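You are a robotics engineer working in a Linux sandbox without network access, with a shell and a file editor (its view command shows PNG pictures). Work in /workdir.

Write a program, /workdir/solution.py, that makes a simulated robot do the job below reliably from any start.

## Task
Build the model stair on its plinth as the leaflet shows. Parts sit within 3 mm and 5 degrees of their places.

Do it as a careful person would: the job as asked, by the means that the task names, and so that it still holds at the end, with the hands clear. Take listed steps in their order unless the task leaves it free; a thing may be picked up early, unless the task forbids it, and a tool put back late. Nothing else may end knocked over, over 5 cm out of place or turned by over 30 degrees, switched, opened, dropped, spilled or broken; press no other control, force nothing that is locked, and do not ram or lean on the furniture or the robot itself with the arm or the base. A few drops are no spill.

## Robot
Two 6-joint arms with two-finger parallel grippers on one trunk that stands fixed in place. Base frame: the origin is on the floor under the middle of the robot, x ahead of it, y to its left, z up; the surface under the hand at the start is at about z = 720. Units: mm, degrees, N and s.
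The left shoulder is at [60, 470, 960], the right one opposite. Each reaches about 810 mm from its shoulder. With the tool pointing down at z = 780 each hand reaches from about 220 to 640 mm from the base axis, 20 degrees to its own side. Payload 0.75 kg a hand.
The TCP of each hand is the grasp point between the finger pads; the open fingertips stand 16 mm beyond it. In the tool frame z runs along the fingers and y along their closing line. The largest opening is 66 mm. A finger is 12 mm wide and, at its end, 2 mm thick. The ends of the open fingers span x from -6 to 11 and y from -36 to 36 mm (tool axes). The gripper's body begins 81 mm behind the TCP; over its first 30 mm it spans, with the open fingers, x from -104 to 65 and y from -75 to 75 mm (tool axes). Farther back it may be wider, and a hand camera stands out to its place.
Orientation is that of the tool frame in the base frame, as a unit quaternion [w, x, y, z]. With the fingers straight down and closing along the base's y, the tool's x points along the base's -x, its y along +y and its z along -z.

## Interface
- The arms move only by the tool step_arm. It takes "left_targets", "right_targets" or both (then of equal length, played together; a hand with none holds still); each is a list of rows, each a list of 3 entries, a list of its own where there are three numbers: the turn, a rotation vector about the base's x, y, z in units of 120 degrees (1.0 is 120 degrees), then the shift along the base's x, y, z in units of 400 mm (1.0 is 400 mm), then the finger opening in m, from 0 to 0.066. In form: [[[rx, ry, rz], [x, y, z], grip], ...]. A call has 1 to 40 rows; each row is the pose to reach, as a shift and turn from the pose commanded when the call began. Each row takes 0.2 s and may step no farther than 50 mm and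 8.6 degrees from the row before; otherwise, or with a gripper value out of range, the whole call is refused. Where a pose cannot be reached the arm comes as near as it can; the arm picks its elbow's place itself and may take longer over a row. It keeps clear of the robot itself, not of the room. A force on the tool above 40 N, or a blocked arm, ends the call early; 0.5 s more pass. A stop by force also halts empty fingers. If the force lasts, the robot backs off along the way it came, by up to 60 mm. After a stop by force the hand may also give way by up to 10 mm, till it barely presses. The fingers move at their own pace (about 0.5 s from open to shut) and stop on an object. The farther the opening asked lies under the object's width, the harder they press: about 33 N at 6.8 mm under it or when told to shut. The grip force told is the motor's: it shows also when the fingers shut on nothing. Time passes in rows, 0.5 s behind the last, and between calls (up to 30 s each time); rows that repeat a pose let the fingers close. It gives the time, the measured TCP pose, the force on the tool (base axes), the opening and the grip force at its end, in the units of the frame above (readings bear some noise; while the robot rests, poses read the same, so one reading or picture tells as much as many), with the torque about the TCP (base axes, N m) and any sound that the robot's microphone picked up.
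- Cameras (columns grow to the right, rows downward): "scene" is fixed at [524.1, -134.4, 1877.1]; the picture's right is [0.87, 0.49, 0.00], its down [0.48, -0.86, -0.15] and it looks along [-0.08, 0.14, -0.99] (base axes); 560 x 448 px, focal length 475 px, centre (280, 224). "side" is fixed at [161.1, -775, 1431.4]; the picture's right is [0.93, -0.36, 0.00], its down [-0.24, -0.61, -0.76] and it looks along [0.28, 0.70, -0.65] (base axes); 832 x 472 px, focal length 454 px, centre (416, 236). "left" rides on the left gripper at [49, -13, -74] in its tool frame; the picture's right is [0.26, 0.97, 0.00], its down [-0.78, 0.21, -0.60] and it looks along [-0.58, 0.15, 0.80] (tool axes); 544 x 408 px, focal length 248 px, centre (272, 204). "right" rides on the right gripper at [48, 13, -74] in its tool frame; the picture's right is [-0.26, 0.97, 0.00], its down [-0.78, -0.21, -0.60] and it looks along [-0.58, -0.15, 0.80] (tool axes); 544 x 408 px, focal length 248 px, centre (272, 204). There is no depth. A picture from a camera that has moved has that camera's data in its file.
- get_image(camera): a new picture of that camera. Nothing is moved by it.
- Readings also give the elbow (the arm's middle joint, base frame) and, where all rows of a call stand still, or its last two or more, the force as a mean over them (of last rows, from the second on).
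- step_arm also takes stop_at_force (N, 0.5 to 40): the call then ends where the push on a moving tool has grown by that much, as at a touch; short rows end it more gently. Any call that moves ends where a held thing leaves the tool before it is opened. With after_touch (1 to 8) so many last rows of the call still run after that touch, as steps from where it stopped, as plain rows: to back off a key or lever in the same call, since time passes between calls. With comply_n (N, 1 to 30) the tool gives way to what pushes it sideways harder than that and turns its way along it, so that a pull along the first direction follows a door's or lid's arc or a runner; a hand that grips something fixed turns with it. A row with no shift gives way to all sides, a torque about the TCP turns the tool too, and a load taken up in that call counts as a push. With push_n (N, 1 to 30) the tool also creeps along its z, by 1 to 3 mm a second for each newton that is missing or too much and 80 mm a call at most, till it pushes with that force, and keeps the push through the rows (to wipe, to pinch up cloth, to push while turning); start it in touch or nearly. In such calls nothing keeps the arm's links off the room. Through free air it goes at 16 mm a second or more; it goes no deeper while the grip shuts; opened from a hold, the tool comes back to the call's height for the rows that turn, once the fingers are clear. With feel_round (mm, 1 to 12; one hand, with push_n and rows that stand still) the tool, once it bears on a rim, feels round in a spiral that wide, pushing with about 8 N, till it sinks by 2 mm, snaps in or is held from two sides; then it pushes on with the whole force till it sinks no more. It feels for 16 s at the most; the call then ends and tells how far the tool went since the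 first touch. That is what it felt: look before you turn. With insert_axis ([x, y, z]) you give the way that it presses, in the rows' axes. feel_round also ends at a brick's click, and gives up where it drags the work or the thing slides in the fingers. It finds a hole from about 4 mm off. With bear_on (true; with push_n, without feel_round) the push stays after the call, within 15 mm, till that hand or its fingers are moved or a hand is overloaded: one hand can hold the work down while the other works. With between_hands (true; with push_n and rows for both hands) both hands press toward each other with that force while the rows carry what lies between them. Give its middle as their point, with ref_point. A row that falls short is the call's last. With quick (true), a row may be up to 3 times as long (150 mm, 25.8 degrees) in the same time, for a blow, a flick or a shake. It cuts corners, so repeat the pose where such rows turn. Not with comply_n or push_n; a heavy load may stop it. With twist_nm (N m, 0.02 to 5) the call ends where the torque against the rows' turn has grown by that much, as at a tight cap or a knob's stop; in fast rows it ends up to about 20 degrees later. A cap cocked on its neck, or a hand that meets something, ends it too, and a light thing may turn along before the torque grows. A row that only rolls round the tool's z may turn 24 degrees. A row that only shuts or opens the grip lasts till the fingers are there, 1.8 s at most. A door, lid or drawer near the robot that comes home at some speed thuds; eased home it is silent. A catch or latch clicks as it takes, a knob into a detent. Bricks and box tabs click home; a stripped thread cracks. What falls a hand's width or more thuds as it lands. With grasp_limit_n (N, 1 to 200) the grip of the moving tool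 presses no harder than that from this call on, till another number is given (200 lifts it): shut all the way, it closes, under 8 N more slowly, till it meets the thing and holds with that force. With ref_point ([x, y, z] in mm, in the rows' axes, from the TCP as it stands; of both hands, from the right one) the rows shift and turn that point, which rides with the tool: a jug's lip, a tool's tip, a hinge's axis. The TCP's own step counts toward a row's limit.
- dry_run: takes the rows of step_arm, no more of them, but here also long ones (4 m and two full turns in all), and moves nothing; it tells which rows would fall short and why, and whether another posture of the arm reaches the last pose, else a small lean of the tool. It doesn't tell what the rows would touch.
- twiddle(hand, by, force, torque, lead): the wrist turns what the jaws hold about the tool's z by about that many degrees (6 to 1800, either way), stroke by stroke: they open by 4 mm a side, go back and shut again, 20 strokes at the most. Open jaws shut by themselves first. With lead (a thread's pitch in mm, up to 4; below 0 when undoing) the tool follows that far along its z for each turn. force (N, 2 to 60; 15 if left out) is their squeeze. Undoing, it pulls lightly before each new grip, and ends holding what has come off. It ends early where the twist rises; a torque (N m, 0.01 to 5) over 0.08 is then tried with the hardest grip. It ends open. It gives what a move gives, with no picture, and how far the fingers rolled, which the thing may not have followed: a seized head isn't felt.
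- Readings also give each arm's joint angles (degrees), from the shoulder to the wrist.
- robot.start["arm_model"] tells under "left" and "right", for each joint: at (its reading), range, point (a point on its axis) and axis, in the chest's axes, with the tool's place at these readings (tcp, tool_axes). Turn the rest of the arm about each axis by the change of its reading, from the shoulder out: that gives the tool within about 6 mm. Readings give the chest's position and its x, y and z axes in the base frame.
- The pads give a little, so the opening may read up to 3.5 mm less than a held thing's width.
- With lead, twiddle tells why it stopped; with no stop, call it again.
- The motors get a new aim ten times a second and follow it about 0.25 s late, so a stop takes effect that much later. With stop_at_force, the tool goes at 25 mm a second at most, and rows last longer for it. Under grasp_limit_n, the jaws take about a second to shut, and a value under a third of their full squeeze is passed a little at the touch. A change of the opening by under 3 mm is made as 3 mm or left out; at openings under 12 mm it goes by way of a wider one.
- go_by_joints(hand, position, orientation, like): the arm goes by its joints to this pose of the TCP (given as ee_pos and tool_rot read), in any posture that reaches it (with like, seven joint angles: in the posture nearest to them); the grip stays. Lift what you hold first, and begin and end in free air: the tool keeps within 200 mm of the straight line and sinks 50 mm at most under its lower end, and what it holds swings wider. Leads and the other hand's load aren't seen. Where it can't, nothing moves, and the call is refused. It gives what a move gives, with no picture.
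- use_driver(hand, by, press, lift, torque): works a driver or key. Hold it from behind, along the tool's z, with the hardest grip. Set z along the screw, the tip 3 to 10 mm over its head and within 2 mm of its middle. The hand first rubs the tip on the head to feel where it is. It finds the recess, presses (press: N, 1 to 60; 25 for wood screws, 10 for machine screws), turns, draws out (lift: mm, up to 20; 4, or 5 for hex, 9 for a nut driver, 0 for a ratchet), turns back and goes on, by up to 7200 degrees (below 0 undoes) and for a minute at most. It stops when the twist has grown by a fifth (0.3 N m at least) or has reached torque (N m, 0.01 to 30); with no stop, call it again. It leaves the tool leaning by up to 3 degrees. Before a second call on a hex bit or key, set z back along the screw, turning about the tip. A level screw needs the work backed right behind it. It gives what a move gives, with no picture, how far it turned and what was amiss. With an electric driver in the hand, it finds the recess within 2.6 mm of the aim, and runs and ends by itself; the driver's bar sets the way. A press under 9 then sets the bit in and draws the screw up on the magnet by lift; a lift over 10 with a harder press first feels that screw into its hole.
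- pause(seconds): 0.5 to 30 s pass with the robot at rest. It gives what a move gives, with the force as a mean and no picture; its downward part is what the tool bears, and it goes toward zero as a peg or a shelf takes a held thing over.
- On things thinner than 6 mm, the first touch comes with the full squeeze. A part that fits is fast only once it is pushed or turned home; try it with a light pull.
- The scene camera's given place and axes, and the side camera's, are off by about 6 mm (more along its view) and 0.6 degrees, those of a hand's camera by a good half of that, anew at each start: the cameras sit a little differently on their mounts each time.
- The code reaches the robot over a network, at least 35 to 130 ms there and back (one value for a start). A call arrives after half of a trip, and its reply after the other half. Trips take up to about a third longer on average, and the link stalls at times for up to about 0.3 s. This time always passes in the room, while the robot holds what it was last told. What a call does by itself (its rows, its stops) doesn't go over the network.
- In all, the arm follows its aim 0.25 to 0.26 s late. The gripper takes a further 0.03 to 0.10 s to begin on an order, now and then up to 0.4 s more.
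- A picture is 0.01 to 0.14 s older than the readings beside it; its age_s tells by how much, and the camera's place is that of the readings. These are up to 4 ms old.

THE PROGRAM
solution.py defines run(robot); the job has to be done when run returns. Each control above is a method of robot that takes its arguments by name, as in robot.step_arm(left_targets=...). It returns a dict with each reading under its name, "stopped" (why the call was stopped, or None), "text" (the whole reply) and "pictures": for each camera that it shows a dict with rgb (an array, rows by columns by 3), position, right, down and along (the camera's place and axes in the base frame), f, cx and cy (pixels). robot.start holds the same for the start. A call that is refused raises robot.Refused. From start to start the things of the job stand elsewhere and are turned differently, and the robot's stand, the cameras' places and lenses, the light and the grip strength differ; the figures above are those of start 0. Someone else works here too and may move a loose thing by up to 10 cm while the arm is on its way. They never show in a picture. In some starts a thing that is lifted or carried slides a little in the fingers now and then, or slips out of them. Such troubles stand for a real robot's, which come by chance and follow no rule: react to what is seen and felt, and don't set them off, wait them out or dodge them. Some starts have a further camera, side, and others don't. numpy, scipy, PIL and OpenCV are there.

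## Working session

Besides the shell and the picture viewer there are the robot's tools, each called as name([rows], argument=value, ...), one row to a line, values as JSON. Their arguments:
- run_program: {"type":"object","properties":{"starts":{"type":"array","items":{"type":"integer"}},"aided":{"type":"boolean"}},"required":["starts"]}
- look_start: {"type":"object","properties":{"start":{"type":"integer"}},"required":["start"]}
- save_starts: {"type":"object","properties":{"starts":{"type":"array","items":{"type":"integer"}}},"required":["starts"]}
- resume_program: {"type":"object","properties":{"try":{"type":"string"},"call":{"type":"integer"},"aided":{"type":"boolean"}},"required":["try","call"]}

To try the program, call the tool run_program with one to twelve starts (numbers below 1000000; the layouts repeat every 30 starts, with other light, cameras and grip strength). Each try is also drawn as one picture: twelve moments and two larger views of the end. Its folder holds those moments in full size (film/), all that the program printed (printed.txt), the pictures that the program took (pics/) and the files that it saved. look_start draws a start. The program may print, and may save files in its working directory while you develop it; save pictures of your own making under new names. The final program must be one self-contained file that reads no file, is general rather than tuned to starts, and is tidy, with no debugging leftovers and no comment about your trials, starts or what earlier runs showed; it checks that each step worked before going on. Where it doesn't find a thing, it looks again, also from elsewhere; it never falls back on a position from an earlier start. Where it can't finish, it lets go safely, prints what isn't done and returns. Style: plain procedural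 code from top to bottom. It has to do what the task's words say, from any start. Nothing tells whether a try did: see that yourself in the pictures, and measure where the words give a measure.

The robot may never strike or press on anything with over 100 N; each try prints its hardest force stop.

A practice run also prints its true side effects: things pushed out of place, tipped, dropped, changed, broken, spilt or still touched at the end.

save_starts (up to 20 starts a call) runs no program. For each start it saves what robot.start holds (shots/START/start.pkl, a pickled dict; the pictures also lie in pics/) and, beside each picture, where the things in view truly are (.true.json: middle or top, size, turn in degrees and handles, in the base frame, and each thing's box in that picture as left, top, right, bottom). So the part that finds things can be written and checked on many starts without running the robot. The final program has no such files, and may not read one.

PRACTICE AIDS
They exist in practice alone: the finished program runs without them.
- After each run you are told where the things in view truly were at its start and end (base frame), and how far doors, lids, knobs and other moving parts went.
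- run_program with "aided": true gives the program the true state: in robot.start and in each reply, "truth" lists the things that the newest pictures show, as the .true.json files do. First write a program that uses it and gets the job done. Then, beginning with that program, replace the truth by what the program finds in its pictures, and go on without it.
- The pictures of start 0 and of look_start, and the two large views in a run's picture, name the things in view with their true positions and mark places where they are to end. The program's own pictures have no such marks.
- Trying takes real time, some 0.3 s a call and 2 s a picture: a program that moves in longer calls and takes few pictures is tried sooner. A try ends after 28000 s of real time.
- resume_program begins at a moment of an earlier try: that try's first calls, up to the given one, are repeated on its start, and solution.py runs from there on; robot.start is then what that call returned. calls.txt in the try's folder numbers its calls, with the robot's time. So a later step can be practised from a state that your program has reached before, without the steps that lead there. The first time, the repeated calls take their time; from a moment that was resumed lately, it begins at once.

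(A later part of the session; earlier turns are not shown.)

```bash
cd /workdir; sed -n 845,1215p solution.py
```

```text
# ---------------------------------------------------------------- planning

PARK = np.array([0, -45, 130, 0, 80, 0.0])
STAND = shape(blocks([(-400, 187, -650, 650, 700, 835)] + [(-20, 140, y - 80, y + 80, 835, 900) for y in (-470, 470)],
                     BLACK), step=200)
BACK_OFF = (12, 28, 50)


def pose_of(world, part):
    return part['T'] if part['holder'] is None else tool(world['arms'][part['holder']]) @ part['T']


def other_arm(world, arm):
    return world['arms']['left' if arm['name'] == 'right' else 'right']


def things(world, but=None):
    """The bodies in the room other than the arms, what they hold, and the part but."""
    loose = [part for part in world['parts'] if part is not but and part['holder'] is None and part['T'] is not None]
    return world['fixed'] + world['furniture'] + [(part['kind']['form'], part['T']) for part in loose]


def on_bench(world):
    return [body for body in things(world) if body[0] is not BENCH_TOP]


def without(world, part):
    return dict(world, parts=[other for other in world['parts'] if other is not part])


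def laden_bodies(world, arm):
    return arm_bodies(arm) + ([(arm['held']['kind']['form'], pose_of(world, arm['held']))] if arm['held'] else [])


def room_at(arm, q, opening, bodies, load=None, enough=30.0):
    """How far the arm keeps from bodies at each of the joint angles q; load is points in the tool frame."""
    T, (upper, fore) = tool_at(arm, q), limbs_at(arm, q)
    groups = [(carry(T, finger_points(opening)), 0), (carry(T, PALM_SKINS[arm['name']]), 5), (carry(fore, FORE_SKIN), 10),
              (carry(upper, UPPER_SKIN[UPPER_SKIN[:, 2] > 120]), 10)] + ([] if load is None else [(carry(T, load), 0)])
    peaks = np.vstack([carry(pose, form['peaks']) for form, pose in bodies])
    peaks = peaks[(cdist(peaks, carry(T, -130 * EZ)) < 130 + enough).any(1) & (peaks[:, 2] > 30)]
    least = np.full(len(q), float(enough))
    for points, radius in groups:
        live = least > -5
        if live.any():
            least[live] = np.minimum(least[live], room(points[live], radius, bodies, enough))
    live = least > -5
    if live.any() and len(peaks):
        palm = [(PALMS[arm['name']], np.eye(4))]
        least[live] = np.minimum(least[live], room(carry(inverse(T[live]), peaks), 3, palm, enough))
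    return least


def load_of(arm):
    return carry(arm['held']['T'], arm['held']['kind']['skin']) if arm['held'] else None


def inland(points):
    """How far points lie within the bench's edges."""
    return np.minimum(points - BENCH_TOP['low'], BENCH_TOP['high'] - points)[..., :2].min(-1)


def route(world, arm, goal, berth):
    """Joint angles that lead to goal and keep a load over the bench, or None; berth (up to 1) keeps them off things."""
    bodies, load = things(world) + laden_bodies(world, other_arm(world, arm)), load_of(arm)
    ends = np.array([arm['q'], goal])
    spots, tight = tool_at(arm, ends), room_at(arm, ends, arm['width'], bodies, load)
    nodes = [ends] + [joints_for(arm, frame(up * EZ) @ spots @ frame(-back * EZ))
                      for up, back in ((35, 0), (0, 45), (80, 0), (50, 50), (150, 0), (150, 30), (0, 120), (230, 60))]
    mixed = ends[0] + CHANCE.uniform(-0.1, 1.1, (150, 6)) * (ends[1] - ends[0])
    nodes = np.vstack(nodes + [mixed + CHANCE.normal((0, -22, 0, 0, 0, 0), (12, 16, 20, 20, 18, 20), (150, 6)), PARK])
    nodes = nodes[(leeway(nodes) > 0) | (np.arange(len(nodes)) < 2)]

    def clear(q):
        T = tool_at(arm, q)
        far = size(T[:, None, :3, 3] - spots[:, :3, 3])
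        needed = np.minimum((tight - 1.5 + 0.22 * berth * far).min(1), 8 + 14 * berth)
        free = room_at(arm, q, arm['width'], bodies, load) > needed
        if load is None:
            return free
        return free & (inland(carry(T, load.mean(0))) > min(inland(carry(spots, load.mean(0))).min() - 10, 80))

    lengths, checked = size((nodes[:, None] - nodes) * LEVERS) + 60, set()
    for attempt in range(300):
        before, way = dijkstra(lengths, indices=0, return_predecessors=True)[1], [1]
        while way[0] > 0:
            way.insert(0, before[way[0]])
        if way[0] < 0:
            return None
        for a, b in zip(way, way[1:]):
            if (a, b) not in checked:
                line = np.linspace(nodes[a], nodes[b], int(lengths[a, b] / 16) + 2)[1:]
                if not (clear(line[::-4]).all() and clear(line).all()):
                    lengths[a, b] = lengths[b, a] = np.inf
                    lengths[:, [a, b]] += 25
                    break
                checked.add((a, b))
        else:
            return nodes[way[1:]]
        if attempt == 0:
            lengths[2 + np.flatnonzero(~clear(nodes[2:]))] = np.inf


def opening_for(width, slack):
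    return np.clip(width + slack, 14, WIDEST)


def stance_costs(world, arm, part, grasps, widths, poses, slack, leniency=0):
    """For each grasp, the cost of holding the part through poses and of coming and going with open fingers at the last.

    With leniency the fingers may come that much nearer to things than they should."""
    bodies, held = things(world, part), poses[-1] @ grasps
    frames = [held] + [held @ frame(-back * EZ) for back in BACK_OFF[::-1]] + [pose @ grasps for pose in poses[:-1]]
    q = joints_for(arm, np.array(frames))
    free = leeway(q).min(0)
    live = np.flatnonzero((free > -leniency) & (np.abs(q - q[0]).max((0, 2)) < 45))
    least = np.full(len(grasps), 8.0)
    for k in range(len(q)):
        if len(live):
            opening = opening_for(widths[live], slack) if k <= len(BACK_OFF) else widths[live] + 2
            least[live] = np.minimum(least[live], room_at(arm, q[k, live], opening, bodies, enough=8.0))
            live = live[least[live] > 0.8 - leniency]
    upward = (held @ arm['mount'])[:, 2, 2]
    costs = np.full(len(grasps), np.inf)
    tight = 4 / np.maximum(least, 1) + 3 * np.maximum(1 - least, 0) - 0.5
    costs[live] = (tight + np.maximum(10 - free, 0) / 6 + 2 * np.maximum(upward + 0.55, 0))[live]
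    return costs


def way_out(world, part):
    """Poses through which a part is lifted from where it stands, the highest first."""
    rises = np.array([70, 50, 35, 25])
    free = room(carry(frame(np.outer(rises, EZ)) @ part['T'], part['kind']['skin']), 0, things(world, part), 14)
    top = rises[np.flatnonzero(free >= free.max() - 1)[-1]]
    return [frame(rise * EZ) @ part['T'] for rise in (top, 12, 0)]


def by_family(kind, costs):
    """For each grasp the least cost among those that the part's symmetry makes the same, and which of them has it."""
    table = costs.reshape(-1, kind['families'])
    best = table.argmin(0) * kind['families'] + np.arange(kind['families'])
    return np.tile(table.min(0), len(table)), np.tile(best, len(table))


def place_costs(world, arm, part, grasps, widths, leniency=0):
    """For each grasp the cost of setting the part into its place, and the way that is best for it."""
    table = [extra + stance_costs(world, arm, part, grasps, widths, [part['place'] @ pose for pose in poses], 7, leniency)
             for extra, poses in part['kind']['ways']]
    hidden = np.clip(1 - carry(inverse(grasps), part['kind']['feet'][0])[:, 0] / 15, 0, 1)
    propped = part['kind']['dropped'] * np.abs(grasps[:, 2, 1])
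    return np.min(table, 0) + 3.5 * part['kind']['slim'] * hidden + 30 * propped, np.argmin(table, 0)


def pick_costs(world, arm, part, leniency):
    """For each grasp the cost of picking the part up with it, and how the hand comes at the part for that.

    A narrow part that lies awkwardly is taken with the hand leaning over; the fingers tip it straight as they shut."""
    kind, poses = part['kind'], way_out(world, part)
    up, widths, table, reaches = (part['T'] @ kind['grasps'])[:, 2, :3], kind['widths'], [], []
    for lean in (0, *kind['leans']):
        if lean == 0 or (not part['racked'] and np.min(table) > 2 + abs(lean) / 4):
            reach = kind['grasps'] @ motion(np.c_[up * widths[:, None] * abs(lean) / 120, lean * np.cross(EY, up)], PINCH)
            costs = stance_costs(world, arm, part, reach, widths, poses, 10 - 1.7 * leniency, leniency)
            for side in (1, -1) if lean else ():
                tips = carry(reach, (PAD, 0, 14)) + side * reach[:, :3, 1] * (widths[:, None] / 2 - 2)
                costs[depth_in(kind['form'], tips) < -1] = np.inf
            table.append(costs + kind['costs'] + abs(lean) / 4 * (1 + (widths / 40) ** 4))
            reaches.append(reach)
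    return np.min(table, 0), np.array(reaches)[np.argmin(table, 0), np.arange(len(up))]


def easiest_pick(world, part, leniency):
    """The hold with which a part is most easily picked up, and its cost."""
    arms, kind = list(world['arms'].values()), part['kind']
    costs, reaches = map(np.array, zip(*(pick_costs(world, arm, part, leniency) for arm in arms)))
    side, best = np.unravel_index(costs.argmin(), costs.shape)
    return (arms[side], kind['grasps'][best], kind['widths'][best], reaches[side, best], None), costs.min()


def rough_apart(grasps, widths):
    """A guess at how far the two hands keep from each other, for each left grasp and each right one."""
    radii, balls = np.array([3, 7, 15] * 2 + [24, 24, 24, 28, 15, 30]), []
    for T, width in zip(grasps, widths):
        finger = np.array([(3, 3, 13), (2, 7, -4), (0, 16, -38)]) + np.multiply.outer(width, EY / 2)[:, None]
        palm = np.tile([(0, -52, -97), (0, 0, -97), (0, 52, -97), (-85, 0, -115), (55, 0, -81), (0, 0, -160)], (len(T), 1, 1))
        balls.append(carry(T, np.concatenate([finger, finger * (1, -1, 1), palm], 1)).astype(np.float32))
    return np.min([cdist(balls[0][:, i], balls[1][:, j]) - radii[i] - radii[j] for i in range(12) for j in range(12)], 0)


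def hands_apart(first, second):
    """How far two hands keep from each other when one of them comes or goes; each is (arm, grasp, width)."""
    least = 14
    for (arm, grasp, width), (other, take, span) in ((first, second), (second, first)):
        T = take @ frame(np.outer((0, 10, 20, 35, 50), -EZ))
        hand = hand_bodies(arm['name'], grasp, width)
        fingers = np.vstack([finger_points(span), finger_points(opening_for(span, 12))])
        for points, radius in ((fingers, 0), (PALM_SKINS[other['name']], 8)):
            least = min(least, room(carry(T, points), radius, hand, 14).min())
    return least


def meeting(world, giver, taker, part, grasp, take):
    """A pose of the part, low over the bench, at which one hand can pass it to the other; or None."""
    count = 6000
    spots = CHANCE.uniform((-190, -130, 60), (20, 130, 330), (count, 3)) + world['base'][1, 3] * EY
    poses = frame(spots, any_turns(count)) @ frame(-part['kind']['middle'])
    q = np.array([joints_for(arm, poses @ T @ frame(-back * EZ)) for arm, T in ((giver, grasp), (taker, take))
                  for back in (0, BACK_OFF[-1])])
    free = leeway(q).min(0) - 2 * np.maximum(np.abs(q[::2] - q[1::2]).max((0, 2)) - 25, 0)
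    costs = np.maximum(20 - free, 0) / 6 + spots[:, 2] / 60 + size((q[0] - giver['q']) * LEVERS) / 600
    costs += 2 * np.maximum((poses @ take @ taker['mount'])[:, 2, 2] + 0.4, 0)
    best = [k for k in np.argsort(costs) if free[k] > 3][:60]
    if not best:
        return None
    bodies, skin = things(world, part), carry(inverse(grasp), part['kind']['skin'])
    least = np.min([room_at(arm, q[k, best], WIDEST, bodies, skin if k == 0 else None)
                    for k, arm in enumerate((giver, giver, taker, taker))], 0)
    for k in np.array(best)[least > 25]:
        limbs = arm_bodies(dict(giver, q=q[0, k]))[3:]
        if room_at(taker, q[2:, k], WIDEST, limbs).min() > 15 and room_at(
                giver, q[:2, k], WIDEST, arm_bodies(dict(taker, q=q[2, k]))[3:]).min() > 15:
            return poses[k]


def plan(world, part, leniency=0, whim=0):
    """The cheapest chain of holds that takes a part to its place, and its cost.

    A hold is (arm, grasp, width, how the hand comes at the part, the part's pose if it is handed over); a part that is in
    a hand already begins with that. Whim is added to the costs at random, so that a new try goes about it differently."""
    kind, holds, firsts, lasts = part['kind'], [], [], []
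    grasps, widths, count = kind['grasps'], kind['widths'], len(kind['grasps'])
    for arm in world['arms'].values():
        last = by_family(kind, place_costs(world, arm, part, grasps, widths, leniency)[0])[0] + kind['costs']
        first, reaches = np.full(count, np.inf), grasps
        if not part['holder']:
            costs, reaches = pick_costs(world, arm, part, leniency)
            costs += CHANCE.uniform(0, whim, count)
            best = by_family(kind, costs)[1]
            first[best] = costs[best]
        chosen = [np.argsort(first + last)[:5], CHANCE.permutation(count)[:120]]
        for costs in (first, last):
            chosen.append(np.argsort(costs + CHANCE.uniform(0, 4, count))[:min(200, (costs < np.inf).sum())])
        chosen = np.unique(np.concatenate(chosen))
        holds.append([(arm, grasps[k], widths[k], kind['costs'][k], reaches[k]) for k in chosen])
        firsts, lasts = firsts + list(first[chosen]), lasts + list(last[chosen])
        if arm['held'] is part:
            own = kind['turns'] @ inverse(part['T'])
            holds[-1].append((arm, own[0], part['width'], 0, None))
            firsts.append(0)
            lasts.append(place_costs(world, arm, part, own, np.full(len(own), part['width']), leniency + 2)[0].min())
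    apart = rough_apart(*([np.array([hold[k] for hold in side]) for side in holds] for k in (1, 2)))
    lefts, holds = len(holds[0]), holds[0] + holds[1]
    lengths, meetings = np.full((len(holds) + 2,) * 2, np.inf), {}
    lengths[:lefts, lefts:-2] = np.where(apart > 3, 5 + 20 / np.clip(apart, 3, 25), np.inf)
    lengths = np.minimum(lengths, lengths.T)
    lengths[:-2, :-2] += CHANCE.uniform(0, whim, len(holds)) + [hold[3] for hold in holds]
    lengths[-2, :-2], lengths[:-2, -1] = np.add(firsts, 0.01), np.add(lasts, 0.01)
    for _ in range(120):
        costs, before = dijkstra(lengths, indices=len(holds), return_predecessors=True)
        if costs[-1] == np.inf:
            break
        chain = [before[-1]]
        while before[chain[0]] < len(holds):
            chain.insert(0, before[chain[0]])
        for a, b in zip(chain, chain[1:]):
            if (a, b) not in meetings:
                fits = hands_apart(holds[a][:3], holds[b][:3]) > 3
                meetings[a, b] = meeting(world, holds[a][0], holds[b][0], part, holds[a][1], holds[b][1]) if fits else None
            if meetings[a, b] is None:
                lengths[a] += 0.1
                lengths[:, b] += 0.1
                lengths[a, b] = np.inf
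                break
        else:
            passes = [holds[b][:3] + (holds[b][1], meetings[a, b]) for a, b in zip(chain, chain[1:])]
            return [holds[chain[0]][:3] + (holds[chain[0]][4], None)] + passes, costs[-1]
    return None, np.inf


def resting_place(world, part):
    """A free and handy spot on the bench where the held part can be laid down, aslant if the hand needs that; or None."""
    arm, kind, count = world['arms'][part['holder']], part['kind'], 5000
    spots, grasp = CHANCE.uniform((-215, -400, 0), (-90, 400, 0), (count, 3)), inverse(part['T'])
    rests = CHANCE.choice(kind['rests'], count) @ CHANCE.choice(kind['turns'], count)
    tilts = CHANCE.choice((0, 0, 0, 15, 30, 45, 60), (count, 1))
    stances = frame(R=turn(tilts * unit(np.cross(EZ, (rests @ grasp)[:, :3, 2])))) @ rests
    tips = carry(grasp, corners_of(-2, 9, -part['width'] / 2 - 6, part['width'] / 2 + 6, 16, 16))
    spots[:, 2] = -carry(stances, np.vstack([kind['form']['corners'], tips]))[..., 2].min(1)
    poses = frame(spots) @ spin(EZ, CHANCE.uniform(0, 360, count)) @ stances
    falls = tilts[:, 0] / 6 + carry(poses - rests, kind['middle'])[:, 2] / 4
    keep = np.flatnonzero(leeway(joints_for(arm, poses @ grasp)) > 0)[:1000]
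    if len(keep):
        poses, skins = poses[keep], carry(poses[keep], kind['skin'][::3])
        free = np.minimum(room(skins, 0, on_bench(world), 60), inland(skins).min(1))
        costs = stance_costs(world, arm, part, np.tile(grasp, (len(poses), 1, 1)), np.full(len(poses), part['width']),
                             [frame(40 * EZ) @ poses, poses], 8, 2)
        costs += 150 / np.maximum(free, 0.01) + np.abs(poses[:, 1, 3] - world['base'][1, 3]) / 150
        costs += falls[keep] + 2 * (poses[:, 2, 2] < 0.9)
        if costs.min() < 60:
            return poses[costs.argmin()]


def handy_shift(world, part):
    """The shortest free slide that brings a part well into where it is easily picked up, or None."""
    rest = without(world, part)
    for shift in np.vstack([carry(spin(EZ, np.arange(0, 360, 15)), length * EX) for length in range(70, 220, 30)]):
        trail = carry(frame(np.linspace(0.2 * shift, shift, 9)) @ part['T'], part['kind']['skin'])
        if room(trail, 0, on_bench(rest)).min() > 5 and inland(trail).min() > 60:
            ends = frame([shift - 30 * unit(shift), shift]) @ part['T']
            if all(easiest_pick(rest, dict(part, T=T), 0)[1] < 5.5 for T in ends):
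                return shift


def raking(world, part, stick, shift):
    """A hold on the stick and the poses in which its tip, in short strokes side by side, herds the part along shift.

    The poses are None if the stick, lying as it does, can't be taken in a way that serves."""
    kind, count, along = stick['kind'], 8000, unit(shift)
    middle, across = carry(part['T'], part['kind']['middle']) * (1, 1, 0), np.cross(EZ, along)
    rear, wide = np.abs((carry(part['T'], part['kind']['skin']) - middle) @ np.c_[along, across]).max(0)
    strokes = np.array([middle + 7 * EZ + side * across + np.outer(ahead + abs(side) / 3 - rear - np.array([28, 4, 28]), along)
                        for ahead in np.arange(0, size(shift) + 5, 12) for side in np.linspace(-1, 1, 4) * (wide + 6)])
    tips = strokes[room(strokes + 7 * EZ, 12, on_bench(without(world, part))) > 0].reshape(-1, 3)
    tips = np.vstack([tips[:1] + 40 * EZ, tips, tips[-1:] + 40 * EZ])
    leans, turns = CHANCE.uniform(0, 30, count), spin(EZ, CHANCE.uniform(0, 360, (2, count)))
    stands = turns[0] @ spin(EX, leans) @ turns[1] @ spin(EX, CHANCE.choice((90, -90), count))
    corners = carry(stands, kind['form']['corners'])
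    stands = frame(-corners[np.arange(count), corners[..., 2].argmin(1)]) @ stands
    for arm in world['arms'].values() if len(tips) else ():
        costs, reaches = pick_costs(world, arm, stick, 1)
        if costs.min() < np.inf:
            picks = CHANCE.choice(np.flatnonzero(costs < np.inf), count)
            poses = [frame(tip) @ stands for tip in (*tips[:13:3], *tips[-13::3])]
            costs = costs[picks] + stance_costs(world, arm, stick, kind['grasps'][picks], kind['widths'][picks], poses, 2)
            best = np.argmin(costs + leans / 10)
            if costs[best] < np.inf:
                k = picks[best]
                return (arm, kind['grasps'][k], kind['widths'][k], reaches[k], None), frame(tips) @ stands[best]
    return easiest_pick(world, stick, 0)[0], None


def viewpoints(world, arm, points, reach, part=None, crosswise=(), more=()):
    """Joint angles from which the arm's camera has a good view of points, the best first.

    The part does not count as hiding them; the view should run across the lines from crosswise; more are further bodies."""
    count, middle = 5000, points.mean(0)
    azimuth, slant, roll, far = CHANCE.uniform((0, 12, 0, reach[0]), (360, 72, 360, reach[1]), (count, 4)).T
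    bearings = spin(EZ, azimuth) @ spin(EY, 180 - slant) @ spin(EZ, roll)
    cameras = frame(middle) @ bearings @ frame(np.outer(far, -EZ)) @ spin(EX, -20)
    q, eyes = joints_for(arm, cameras @ inverse(arm['mount'])), cameras[:, :3, 3]
    costs = np.maximum(12 - leeway(q), 0) / 8 + size((q - arm['q']) * LEVERS) / 1500 + far / 100 + np.abs(slant - 45) / 60
    for spot in crosswise:
        costs += 3 * (unit(eyes - middle) @ unit(spot - middle)) ** 2
    best = np.flatnonzero(leeway(q) > 2)
    ranked, best = best[np.argsort(costs[best] + CHANCE.uniform(0, 1.5, len(best)))], best[:0]
    other = other_arm(world, arm)
    around = things(world, part) + arm_bodies(other) + list(more)
    solid = things(world) + laden_bodies(world, other) + list(more)
    for first in range(0, len(ranked), 160):
        if len(best) < 30:
            batch = ranked[first:first + 160]
            best = np.r_[best, batch[room_at(arm, q[batch], WIDEST, solid) > 24]][:60]
    for k in best:
        seen = (points - eyes[k]) @ cameras[k, :3, :3]
        fingers = hand_bodies(arm['name'], cameras[k] @ inverse(arm['mount']), WIDEST)[:2]
        hidden = cast(around + fingers, eyes[k], points - eyes[k])
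        shown = (np.abs(seen[:, :2]) < seen[:, 2:] * (1, 0.75)).all(1) & (hidden[0] > 1 - 2 / seen[:, 2])
        costs[k] += 6 * (1 - shown.mean())
    return list(q[best[np.argsort(costs[best])]])
```

```bash
cd /workdir; sed -n 1215,1580p solution.py
```

```text
    return list(q[best[np.argsort(costs[best])]])


# ---------------------------------------------------------------- looking
# One Kalman filter holds the errors of both arms and, in its last six places, that of the part in question.

PART = slice(48, 54)
FIT_FLOOR = variances(0.12, 0.12, 0.12, 0.06, 0.06, 0.06)
ASTRAY = block_diag(*[np.zeros((18, 18)), variances(1.5, 1.5, 1.5, 0.5, 0.5, 0.5)] * 2, np.zeros((6, 6)))
SLID = block_diag(np.zeros((48, 48)), variances(4, 0.8, 4, 0.6, 6, 0.6))
SHIFTED = block_diag(np.zeros((48, 48)), variances(4, 4, 2, 2, 2, 4))
BEARING = {name: block_diag(np.kron(np.diag(side), variances(*[0] * 18, 0.3, 0.3, 0.3, 0.1, 0.1, 0.1)),
                            variances(0.4, 0.1, 0.4, 0.3, 0.7, 0.3)) for name, side in zip(SHOULDERS, np.eye(2))}
FAIR, GOOD = 0.42, 0.7
LENS = dict(f=248, centre=np.array([271.5, 203.5]), extent=np.array([544, 408]))


def doubt_part(world, *deviations):
    """Takes up a part whose pose is this uncertain: in the tool's axes if it is held, else in the bench's."""
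    world['doubt'][PART] = world['doubt'][:, PART] = 0
    world['doubt'][PART, PART] = variances(*deviations)


def hand_view(world, arm):
    """A new picture from a hand. The pose told with it differs a little from the arm's reading; that skew is noted."""
    picture = world['robot'].get_image(camera=arm['name'])['pictures'][arm['name']]
    T = inverse(frame(SHOULDERS[arm['name']])) @ camera_of(picture) @ inverse(arm['read_mount'])
    arm.update(q=joints_of(T), skew=(arm['skew'] + gap(inverse(arm['read']) @ T, np.eye(4))) / 2)
    return dict(view_of(picture, tool(arm) @ arm['mount']), arm=arm)


def edges_in(world, view, part=None, M=np.eye(4)):
    """The edges that a view should show of the part, or else of the plinth, the racks and the stair so far, once moved by M."""
    others = [p for p in world['parts'] if p['T'] is not None and p is not part]
    standing = world['fixed'] + [(p['kind']['form'], p['T']) for p in others if p['done']]
    loose = [(p['kind']['form'], pose_of(world, p)) for p in others if not p['done']]
    screens = [body for arm in world['arms'].values() for body in arm_bodies(arm)[:2 if arm is view.get('arm') else 5]]
    if part is None:
        return sight(view, [(form, M @ T) for form, T in standing], [], screens + [(form, M @ T) for form, T in loose])
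    return sight(view, [(part['kind']['form'], M @ pose_of(world, part))], standing + loose, screens, 3.0)


def about_of(part):
    return PINCH if part['holder'] else carry(part['T'], part['kind']['middle'])


def shown_by(world, view, part, errors):
    """The frame of the part, or else of the bench, as the view's camera would see it with those errors."""
    arm, T = view['arm'], np.eye(4) if part is None else motion(errors[..., PART], about_of(part)) @ part['T']
    if part is not None and part['holder']:
        holder = world['arms'][part['holder']]
        T = tool_at(holder, holder['q'], errors[..., holder['span']]) @ T
    return view['T'] @ inverse(tool_at(arm, arm['q'], errors[..., arm['span']]) @ arm['mount']) @ T


def spread_in(world, view, part, pivot):
    """How the errors move the part or the bench about pivot in a view, and the covariance of that motion."""
    errors = world['errors']
    slopes = gap(shown_by(world, view, part, errors + 0.01 * np.eye(54)), shown_by(world, view, part, errors), pivot).T / 0.01
    return slopes, slopes @ world['doubt'] @ slopes.T + FIT_FLOOR


def correct(world, edges, part, pose):
    """Corrects all beliefs by edges that were drawn for the part, or else the bench, at a pose that nearly fits their view."""
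    view, errors, pivot = edges['view'], world['errors'], edges['points'].mean(0)
    slopes, spread = spread_in(world, view, part, pivot)
    mean = gap(shown_by(world, view, part, errors), pose, pivot)
    x, left, match = settle([edges], pivot, spread, widths=(1.3, 0.8), mean=mean)
    if match < FAIR:
        return
    gain, fitted, e = world['doubt'] @ slopes.T @ np.linalg.inv(spread), motion(x, pivot) @ pose, errors
    for _ in range(3):
        e = errors + gain @ (gap(fitted, shown_by(world, view, part, e), pivot) + slopes @ (e - errors))
    errors[:] = e
    world['doubt'] -= gain @ (spread - left) @ gain.T
    world['doubt'] = (world['doubt'] + world['doubt'].T) / 2
    if part is not None:
        part['T'] = motion(errors[PART], about_of(part)) @ part['T']
        errors[PART] = 0


def locate(world, views, part=None, enough=GOOD):
    """Fits the part, or else the standing things, to the hands' views and corrects all beliefs.

    Where they don't match well enough it searches more widely. Gives how well they match, or None if they should not show."""
    for view in views:
        view['T'] = tool(view['arm']) @ view['arm']['mount']
    sets = [edges for edges in (edges_in(world, view, part) for view in views) if edges['weight'].sum() > 8]
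    if not sets:
        return None
    pivot, doubt, best = np.vstack([edges['points'] for edges in sets]).mean(0), world['doubt'], None
    for wider, enough in ((0, enough), (1, FAIR + 0.1), (7, 0))[:2 if part is None else 3]:
        world['doubt'] = doubt + wider * (ASTRAY if part is None else SLID if part['holder'] else SHIFTED)
        spread = np.mean([spread_in(world, edges['view'], part, pivot)[1] for edges in sets], 0)
        M = motion(seek(sets, pivot, spread)[0], pivot)
        moved = [edges_in(world, edges['view'], part, M) for edges in sets]
        moved = [edges for edges in moved if edges['weight'].sum() > 8]
        match = settle(moved, pivot, spread, widths=(1.3, 0.8))[2] if moved else 0
        if best is None or match > max(best[0] + 0.07, FAIR):
            best = match, M, moved, world['doubt']
        if best[0] > enough:
            break
    match, M, moved, world['doubt'] = best
    pose = M if part is None else M @ pose_of(world, part)
    for edges in moved:
        correct(world, edges, part, pose)
    return match


def look(world, arms, part=None, enough=GOOD):
    """Takes a picture with each of the arms and finds in them the standing things, then the part; gives the last match."""
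    views = [hand_view(world, arm) for arm in arms]
    matches = [locate(world, [view], None, enough) for view in views]
    return matches[0] if part is None else locate(world, views, part, enough)


def amiss(world, view, part):
    """Whether a view should show the part well where it is believed to be, but does not."""
    edges, spread = edges_in(world, view, part), variances(0.5, 0.5, 0.5, 0.3, 0.3, 0.3)
    return edges['weight'].sum() > 25 and settle([edges], edges['points'].mean(0), spread, widths=(1.3, 0.8))[2] < 0.3


def telling(world, arm, part, pivot):
    """The information that the arm's picture would give on the part's shift and turn about pivot, relative to the stair."""
    view = dict(LENS, T=tool(arm) @ arm['mount'], arm=arm)
    spread = FIT_FLOOR
    for edges, known in ((edges_in(world, view, part), variances(50, 50, 50, 50, 50, 50)),
                         (edges_in(world, view), variances(0.6, 0.6, 0.6, 0.2, 0.2, 0.2))):
        slopes = slopes_of(view, edges['points'], edges['across'], pivot)[edges['sure']]
        spread = spread + np.linalg.inv(np.linalg.inv(known) + slopes.T @ slopes / 6)
    return np.linalg.inv(spread)


def watch_post(world, part, pose, last):
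    """Joint angles from which the free hand best sees the held part at pose, on its way to last; the best first."""
    arm, kind = world['arms'][part['holder']], part['kind']
    watcher, grasp = other_arm(world, arm), inverse(part['T'])
    there = dict(arm, q=joints_for(arm, pose @ grasp))
    leaving = [joints_for(arm, last @ grasp @ frame(-back * EZ)) for back in (0, BACK_OFF[-1])]
    swept = [body for q in leaving for body in arm_bodies(dict(arm, q=q))]
    feet = carry(pose, kind['feet'])
    points = np.vstack([carry(pose, kind['skin'][::len(kind['skin']) // 24])] + [feet] * 4)
    span, pivot = size(np.ptp(points, axis=0)), feet.mean(0)
    posts = viewpoints(world, watcher, points, (100 + span / 4, 300 + span / 4), part, (), swept)[:14]
    known = np.linalg.inv(variances(3, 3, 3, 3, 3, 3))
    known += telling(dict(world, arms={arm['name']: there, watcher['name']: watcher}), there, part, pivot) / 4
    levers = np.vstack([np.c_[np.eye(3), np.radians(np.cross(foot - pivot, np.eye(3)))] for foot in feet])
    blurs = []
    for q in posts:
        eye = dict(watcher, q=q, width=WIDEST)
        total = known + telling(dict(world, arms={arm['name']: there, watcher['name']: eye}), eye, part, pivot)
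        blurs.append(np.sqrt(np.trace(levers @ np.linalg.inv(total) @ levers.T) / len(feet)))
    return [posts[k] for k in np.argsort(blurs + 0.01 * np.arange(len(posts)))]


def fit_mount(start, arm):
    """Finds how a camera sits on its hand from the outline of the fingers in its picture."""
    view = view_of(start['pictures'][arm['name']], arm['mount'])
    edges = sight(view, [(BLADES[side], frame(side * arm['width'] / 2 * EY)) for side in (1, -1)], [])
    edges, pivot = some(edges, edges['sure'] & (edges['points'][:, 2] > -31)), arm['mount'][:3, 3]
    x, _, match = seek([edges], pivot, variances(4, 4, 4, 0.3, 0.3, 0.3), grid((12, 1.5), (9, 1.5), (12, 1.5), 0, 0, 0))
    if match > 0.4:
        arm['mount'] = inverse(motion(x, pivot)) @ arm['mount']


def scene_view(world):
    picture = world['robot'].get_image(camera='scene')['pictures']['scene']
    return view_of(picture, world.get('scene', camera_of(picture)))


def fit_bench(world):
    """Finds the plinth and the racks in the scene camera's picture, and sets the bench frame by them."""
    view = scene_view(world)
    camera, base = view['T'], frame((-520, 0, -720))
    racked = [(part['kind']['form'], part['T']) for part in world['parts'] if part['racked']]
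    for spread, trials in ((variances(60, 60, 6, 0.4, 0.4, 2), grid((200, 8), (240, 8), 0, 0, 0, (4, 4))),
                           (variances(4, 4, 6, 0.4, 0.4, 1), None)):
        edges = sight(dict(view, T=base @ camera), world['fixed'], racked)
        x, _, match = seek([edges], np.zeros(3), spread, trials)
        base = inverse(motion(x)) @ base
    world['scene'] = base @ camera
    origin = inverse(base)[:3, 3]
    world['base'] = spin(EZ, turn_of(base)[2]) @ frame((-origin[0], -origin[1], -origin[2]))
    for name, arm in world['arms'].items():
        arm['base'] = world['base'] @ frame(SHOULDERS[name])
    world['furniture'] = [(BENCH_TOP, np.eye(4)), (STAND, world['base'])]
    return match > 0.2


def fit_leaflet(world, view):
    """Finds the leaflet, which stands behind the plinth, by its outline."""
    guess = frame((150, 220, 0))
    edges = sight(view, [(LEAFLET, guess)], [])
    edges = some(edges, carry(inverse(guess), edges['points']) @ (260, 0, -150) < 100)
    x, _, match = seek([edges], guess[:3, 3], variances(50, 90, 2, 0.3, 0.3, 10), grid((100, 8), (220, 8), 0, 0, 0, (28, 4)))
    world['furniture'].append((LEAFLET, motion(x, guess[:3, 3]) @ guess))


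# ---------------------------------------------------------------- recognising a loose part

def traced(world, view, part, near=None):
    """The view with maps of the part's colour, of that colour where nothing known would give it, and of the known depth.

    Its blob is points behind that unexplained colour; near is (point, distance) and confines the rays to them."""
    width, height = view['extent']
    pixels = np.stack(np.meshgrid(np.arange(0.5, width, 2), np.arange(0.5, height, 2)), -1)
    rays, eye = rays_of(view, pixels.reshape(-1, 2)), view['T'][:3, 3]
    arms = [body for arm in world['arms'].values() for body in arm_bodies(arm)[:2 if arm is view.get('arm') else 5]]
    reach, stuff, _ = cast(things(world, part) + arms, eye, rays)
    ground = eye + rays * reach[:, None]
    stuff[(inland(ground) < 2) | (ground[:, 0] > 340)] = BLACK
    stuff, reach = (cv2.resize(a.reshape(pixels.shape[:2]).astype(np.float32), (width, height), interpolation=cv2.INTER_NEAREST)
                    for a in (stuff, reach))
    rgb = cv2.GaussianBlur(view['rgb'].astype(np.float32), (0, 0), 0.7)
    if (stuff == BENCH).mean() > 0.05:
        rgb *= np.array([127, 126, 123]) / np.median(rgb[stuff == BENCH], axis=0)
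    bright, yellow = rgb.mean(2), (rgb[..., 1] - rgb[..., 2]) / (rgb.mean(2) + 10)
    if part['kind']['stuff'] == OAK:
        like = np.clip((yellow - 0.2) / 0.12, 0, 1)
    else:
        like = np.clip((bright - 140) / 35, 0, 1) * (np.abs(yellow) < 0.1)
    new = like * (1 - cv2.dilate(np.isin(stuff, (part['kind']['stuff'], BLACK, PAPER)).astype(np.uint8), np.ones((5, 5))))
    weights = new[::2, ::2].ravel() ** 2 * (1 if near is None else size(np.cross(unit(rays), near[0] - eye)) < near[1])
    blob = CHANCE.choice(ground, 6000, p=weights / weights.sum()) if weights.sum() > 2 else None
    return dict(view, colour=0.3 * like + 0.7 * new, new=new, reach=reach, blob=blob)


def coloured(view, points):
    """For each set of points how far the view has the part's colour there; hidden points count for little."""
    pixels, depth = project(view, points)
    return np.where(depth > sampled(view['reach'], pixels) + 3, 0.2, sampled(view['colour'], pixels)).mean(1)


def draped(world, part, T):
    """The pose in which the part would come to rest on what lies under it, if let down from above T."""
    kind = part['kind']
    middle, reach = carry(T, kind['middle']), size(kind['extent']) / 2 + 4
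    plan_view = np.stack(np.meshgrid(*[np.arange(-reach, reach, 2)] * 2, indexing='ij'), -1)
    rays = np.c_[plan_view.reshape(-1, 2), np.full(plan_view.size // 2, -1e5)]
    heights = 1e5 * (1 - cast(things(world, part), middle * (1, 1, 0) + 1e5 * EZ, rays)[0]).reshape(plan_view.shape[:2])
    tilts = grid(0, 0, 0, (45, 3), (45, 3), 0)
    poses = motion(tilts, middle) @ T
    points = carry(poses, kind['skin'])
    cells = np.clip(np.round((points - middle + reach)[..., :2] / 2).astype(int), 0, len(heights) - 1)
    lifts, best = (np.maximum(heights, 0)[cells[..., 0], cells[..., 1]] - points[..., 2]).max(1), len(tilts) // 2
    for _ in range(15):
        best = np.where(size(tilts - tilts[best]) < 7, lifts + 0.04 * size(tilts), np.inf).argmin()
    return frame(lifts[best] * EZ) @ poses[best]


def resting_guesses(world, view, part, count):
    """Poses in which the part, lying in one of its usual ways, would explain the blob of a view."""
    kind, eye, found = part['kind'], view['T'][:3, 3], []
    square = np.clip(1.5 * carry(spin(EZ, np.arange(0, 360, 15)), EX), -1, 1)
    for rest in part['rests']:
        points, corners = carry(rest, kind['inner']), carry(rest, kind['form']['corners'])
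        around = (corners.max(0) + corners.min(0) + square * (np.ptp(corners, axis=0) + 12)) / 2
        poses = frame(view['blob']) @ spin(EZ, CHANCE.uniform(0, 360, 6000)) @ frame(-CHANCE.choice(points, 6000) * (1, 1, 0))
        for step in (4, 2, 0):
            places = carry(poses, points)
            scores = coloured(view, places) - sampled(view['new'], project(view, carry(poses, around))[0]).mean(1) / 2
            best = distinct_best(scores, places[:, :12], 0.13 * size(kind['extent']), 20 if step else count)
            scores, poses = scores[best], poses[best]
            if step:
                jitter = motion(CHANCE.normal(size=(60, 6)) * step * (1, 1, 0, 0, 0, 1))
                poses = np.vstack([poses, (poses[:, None] @ jitter).reshape(-1, 4, 4)])
        poses = poses[scores > 0.18]
        for T in np.vstack([poses, poses[:count // 3 + 1] @ spin(EZ, 180)]) @ rest:
            seen_at = carry(T, kind['middle'])
            along = (carry(draped(world, part, T), kind['middle'])[2] - eye[2]) / (seen_at[2] - eye[2])
            found.append(draped(world, part, frame((seen_at - eye) * (along - 1)) @ T))
    return found


def covered(view, form, poses):
    """For each pose the share of the view's blob that the box round a shape would hide."""
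    eye = view['T'][:3, 3]
    origins, rays = carry(inverse(poses), eye)[:, None], (view['blob'][:50] - eye) @ poses[:, :3, :3] + 1e-9
    a, b = (form['low'] - 1 - origins) / rays, (form['high'] + 1 - origins) / rays
    return (np.minimum(a, b).max(2) < np.maximum(a, b).min(2)).mean(1)


def leaning_guesses(views, kind):
    """Poses, however the part be turned, in which it would explain the blobs of several views."""
    seeds = np.vstack([view['blob'] for view in views])
    levers = size(np.cross(kind['inner'] - kind['middle'], np.eye(3)[:, None])).mean(1)
    toward = unit(np.vstack([view['T'][:3, 3] - view['blob'] for view in views]))
    seeds = seeds + toward * CHANCE.uniform(0, 1, (len(seeds), 1)) ** 2 * size(kind['extent'])
    poses = frame(seeds, any_turns(len(seeds))) @ frame(-CHANCE.choice(kind['inner'], len(seeds)))
    for step in (0.07, 0.05, 0.035, 0.025, 0.015, 0.01, 0):
        places = carry(poses, kind['inner'])
        sunk = (places[..., 2] < 0).mean(1)
        scores = sum(coloured(view, places) + covered(view, kind['form'], poses) - sunk for view in views)
        poses = poses[distinct_best(scores, places[:, :12], 0.1 * size(kind['extent']), 30 if step else 6)]
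        if step:
            jitter = CHANCE.normal(size=(70, 6)) * step * size(kind['extent']) * np.r_[1, 1, 1, np.degrees(1 / levers)]
            poses = np.vstack([poses, (poses[:, None] @ motion(jitter / 2, kind['middle'])).reshape(-1, 4, 4)])
    return list(poses) + list(poses[0] @ motion(180 * np.eye(6)[3:], kind['middle']))


def fit_ends(world, views, part, T):
    """Slides the handrail along its length until its two ends, which differ, fit views best; gives the pose and their match."""
    pivot = T[:3, 3]
    for trials in (np.outer(np.arange(-30, 30), np.r_[T[:3, 1], 0, 0, 0]), np.zeros((1, 6))):
        part['T'], ends = T, []
        for edges in [edges_in(world, view, part) for view in views]:
            along = carry(inverse(T), edges['points'])[:, 1] - part['kind']['middle'][1]
            ends += [some(edges, edges['sure'] & (side * along > 105)) for side in (1, -1)]
        ends = [end for end in ends if len(end['points']) > 5]
        if not ends:
            return T, 0
        start = trials[sum(scan(end, pivot, trials, 1.2) for end in ends).argmax()]
        x, _, match = settle(ends, pivot, variances(1, 1, 0.7, 0.3, 0.3, 0.3), start, mean=start)
        T = motion(x, pivot) @ T
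    return T, match * min(0.5 + len(ends) / 4, 1)


def unlike(kind, A, B):
    """Whether a part at pose A sticks out well beyond where it would be at pose B."""
    return depth_in(kind['form'], carry(inverse(B) @ A, kind['skin'])).min() < -4


def own_colour(view, kind, T):
    """How far a view has a part's colour where it would show at pose T; white tells only on upturned faces."""
    points, eye = carry(T, kind['inner']), view['T'][:3, 3]
    weights = (kind['stuff'] == OAK) + (cast([(kind['form'], T)], eye, points - eye)[2][:, 2] > 0.5) + 0.02
    return np.average(coloured(view, points[:, None]), weights=weights)


def judged(world, views, part, T):
    """Fits the part to views from the pose T; gives a score and the fitted pose."""
    kind, ends, total, share = part['kind'], 0.75, 0, 0
    tilt = min(0.5 + 0.3 * np.degrees(np.arccos(min(1, (part['rests'][:, 2, :3] @ T[2, :3]).max()))), 8)
    for spread in (variances(5, 5, 1 + tilt / 2, tilt, tilt, max(12 if size(kind['extent']) < 70 else 3, tilt)),
                   variances(1.5, 1.5, 1, tilt, tilt, max(2, tilt))):
        part['T'], pivot = T, carry(T, kind['middle'])
        sets = [edges for edges in (edges_in(world, view, part) for view in views) if len(edges['points']) > 5]
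        if not sets:
            return 0, T
        x = seek(sets, pivot, spread)[0]
        T = motion(x, pivot) @ T
    for edges in sets:
        y, _, match = settle([edges], pivot, variances(0.7, 0.7, 0.7, 0.2, 0.2, 0.2), x, (1.3, 0.8), x)
        match *= np.where(edges['sure'], 1, edges['weight'] / 2).sum() / edges['weight'].sum()
        if edges['rim'].any() and 'arm' in edges['view']:
            match *= 0.6 + 0.6 * settle([some(edges, edges['rim'])], pivot, FIT_FLOOR, y, (0.8,), y)[2]
        total, share = total + match * len(edges['points']) ** 0.5, share + len(edges['points']) ** 0.5
    if part['name'] == 'handrail':
        T, ends = fit_ends(world, views, part, T)
    colour = np.mean([own_colour(view, kind, T) for view in views])
    bodies, housed = things(world, part), not all(unlike(kind, T, home) for home in part['racks'] + [part['place']])
    adrift = abs(room(carry(T[None], kind['skin']), 0, bodies)[0]) > 5 and not housed
    buried = (room(carry(T, kind['inner'])[:, None], 0, bodies, 1) < -0.3).mean() > 0.5
    return total / share * (0.25 + ends) * colour ** (1 / len(views)) / (1 + adrift + 4 * buried), T


def candidates(world, views, part, guesses=(), count=5):
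    """Poses in which the part may lie in one or two traced views, the best first, each with its score."""
    kept, marked, guesses = part['T'], [view for view in views if view['blob'] is not None], list(guesses)
    if len(part['rests']) > 1:
        guesses += part['racks'] + [part['place']]
    if marked and marked[-1] is views[-1]:
        guesses += resting_guesses(world, views[-1], part, count if len(part['rests']) < 3 else 2)
    results = [judged(world, views, part, T) for T in guesses]
    if len(marked) > 1 and max([0] + [score for score, _ in results]) < GOOD:
        results += [judged(world, views, part, T) for T in leaning_guesses(marked, part['kind'])]
```

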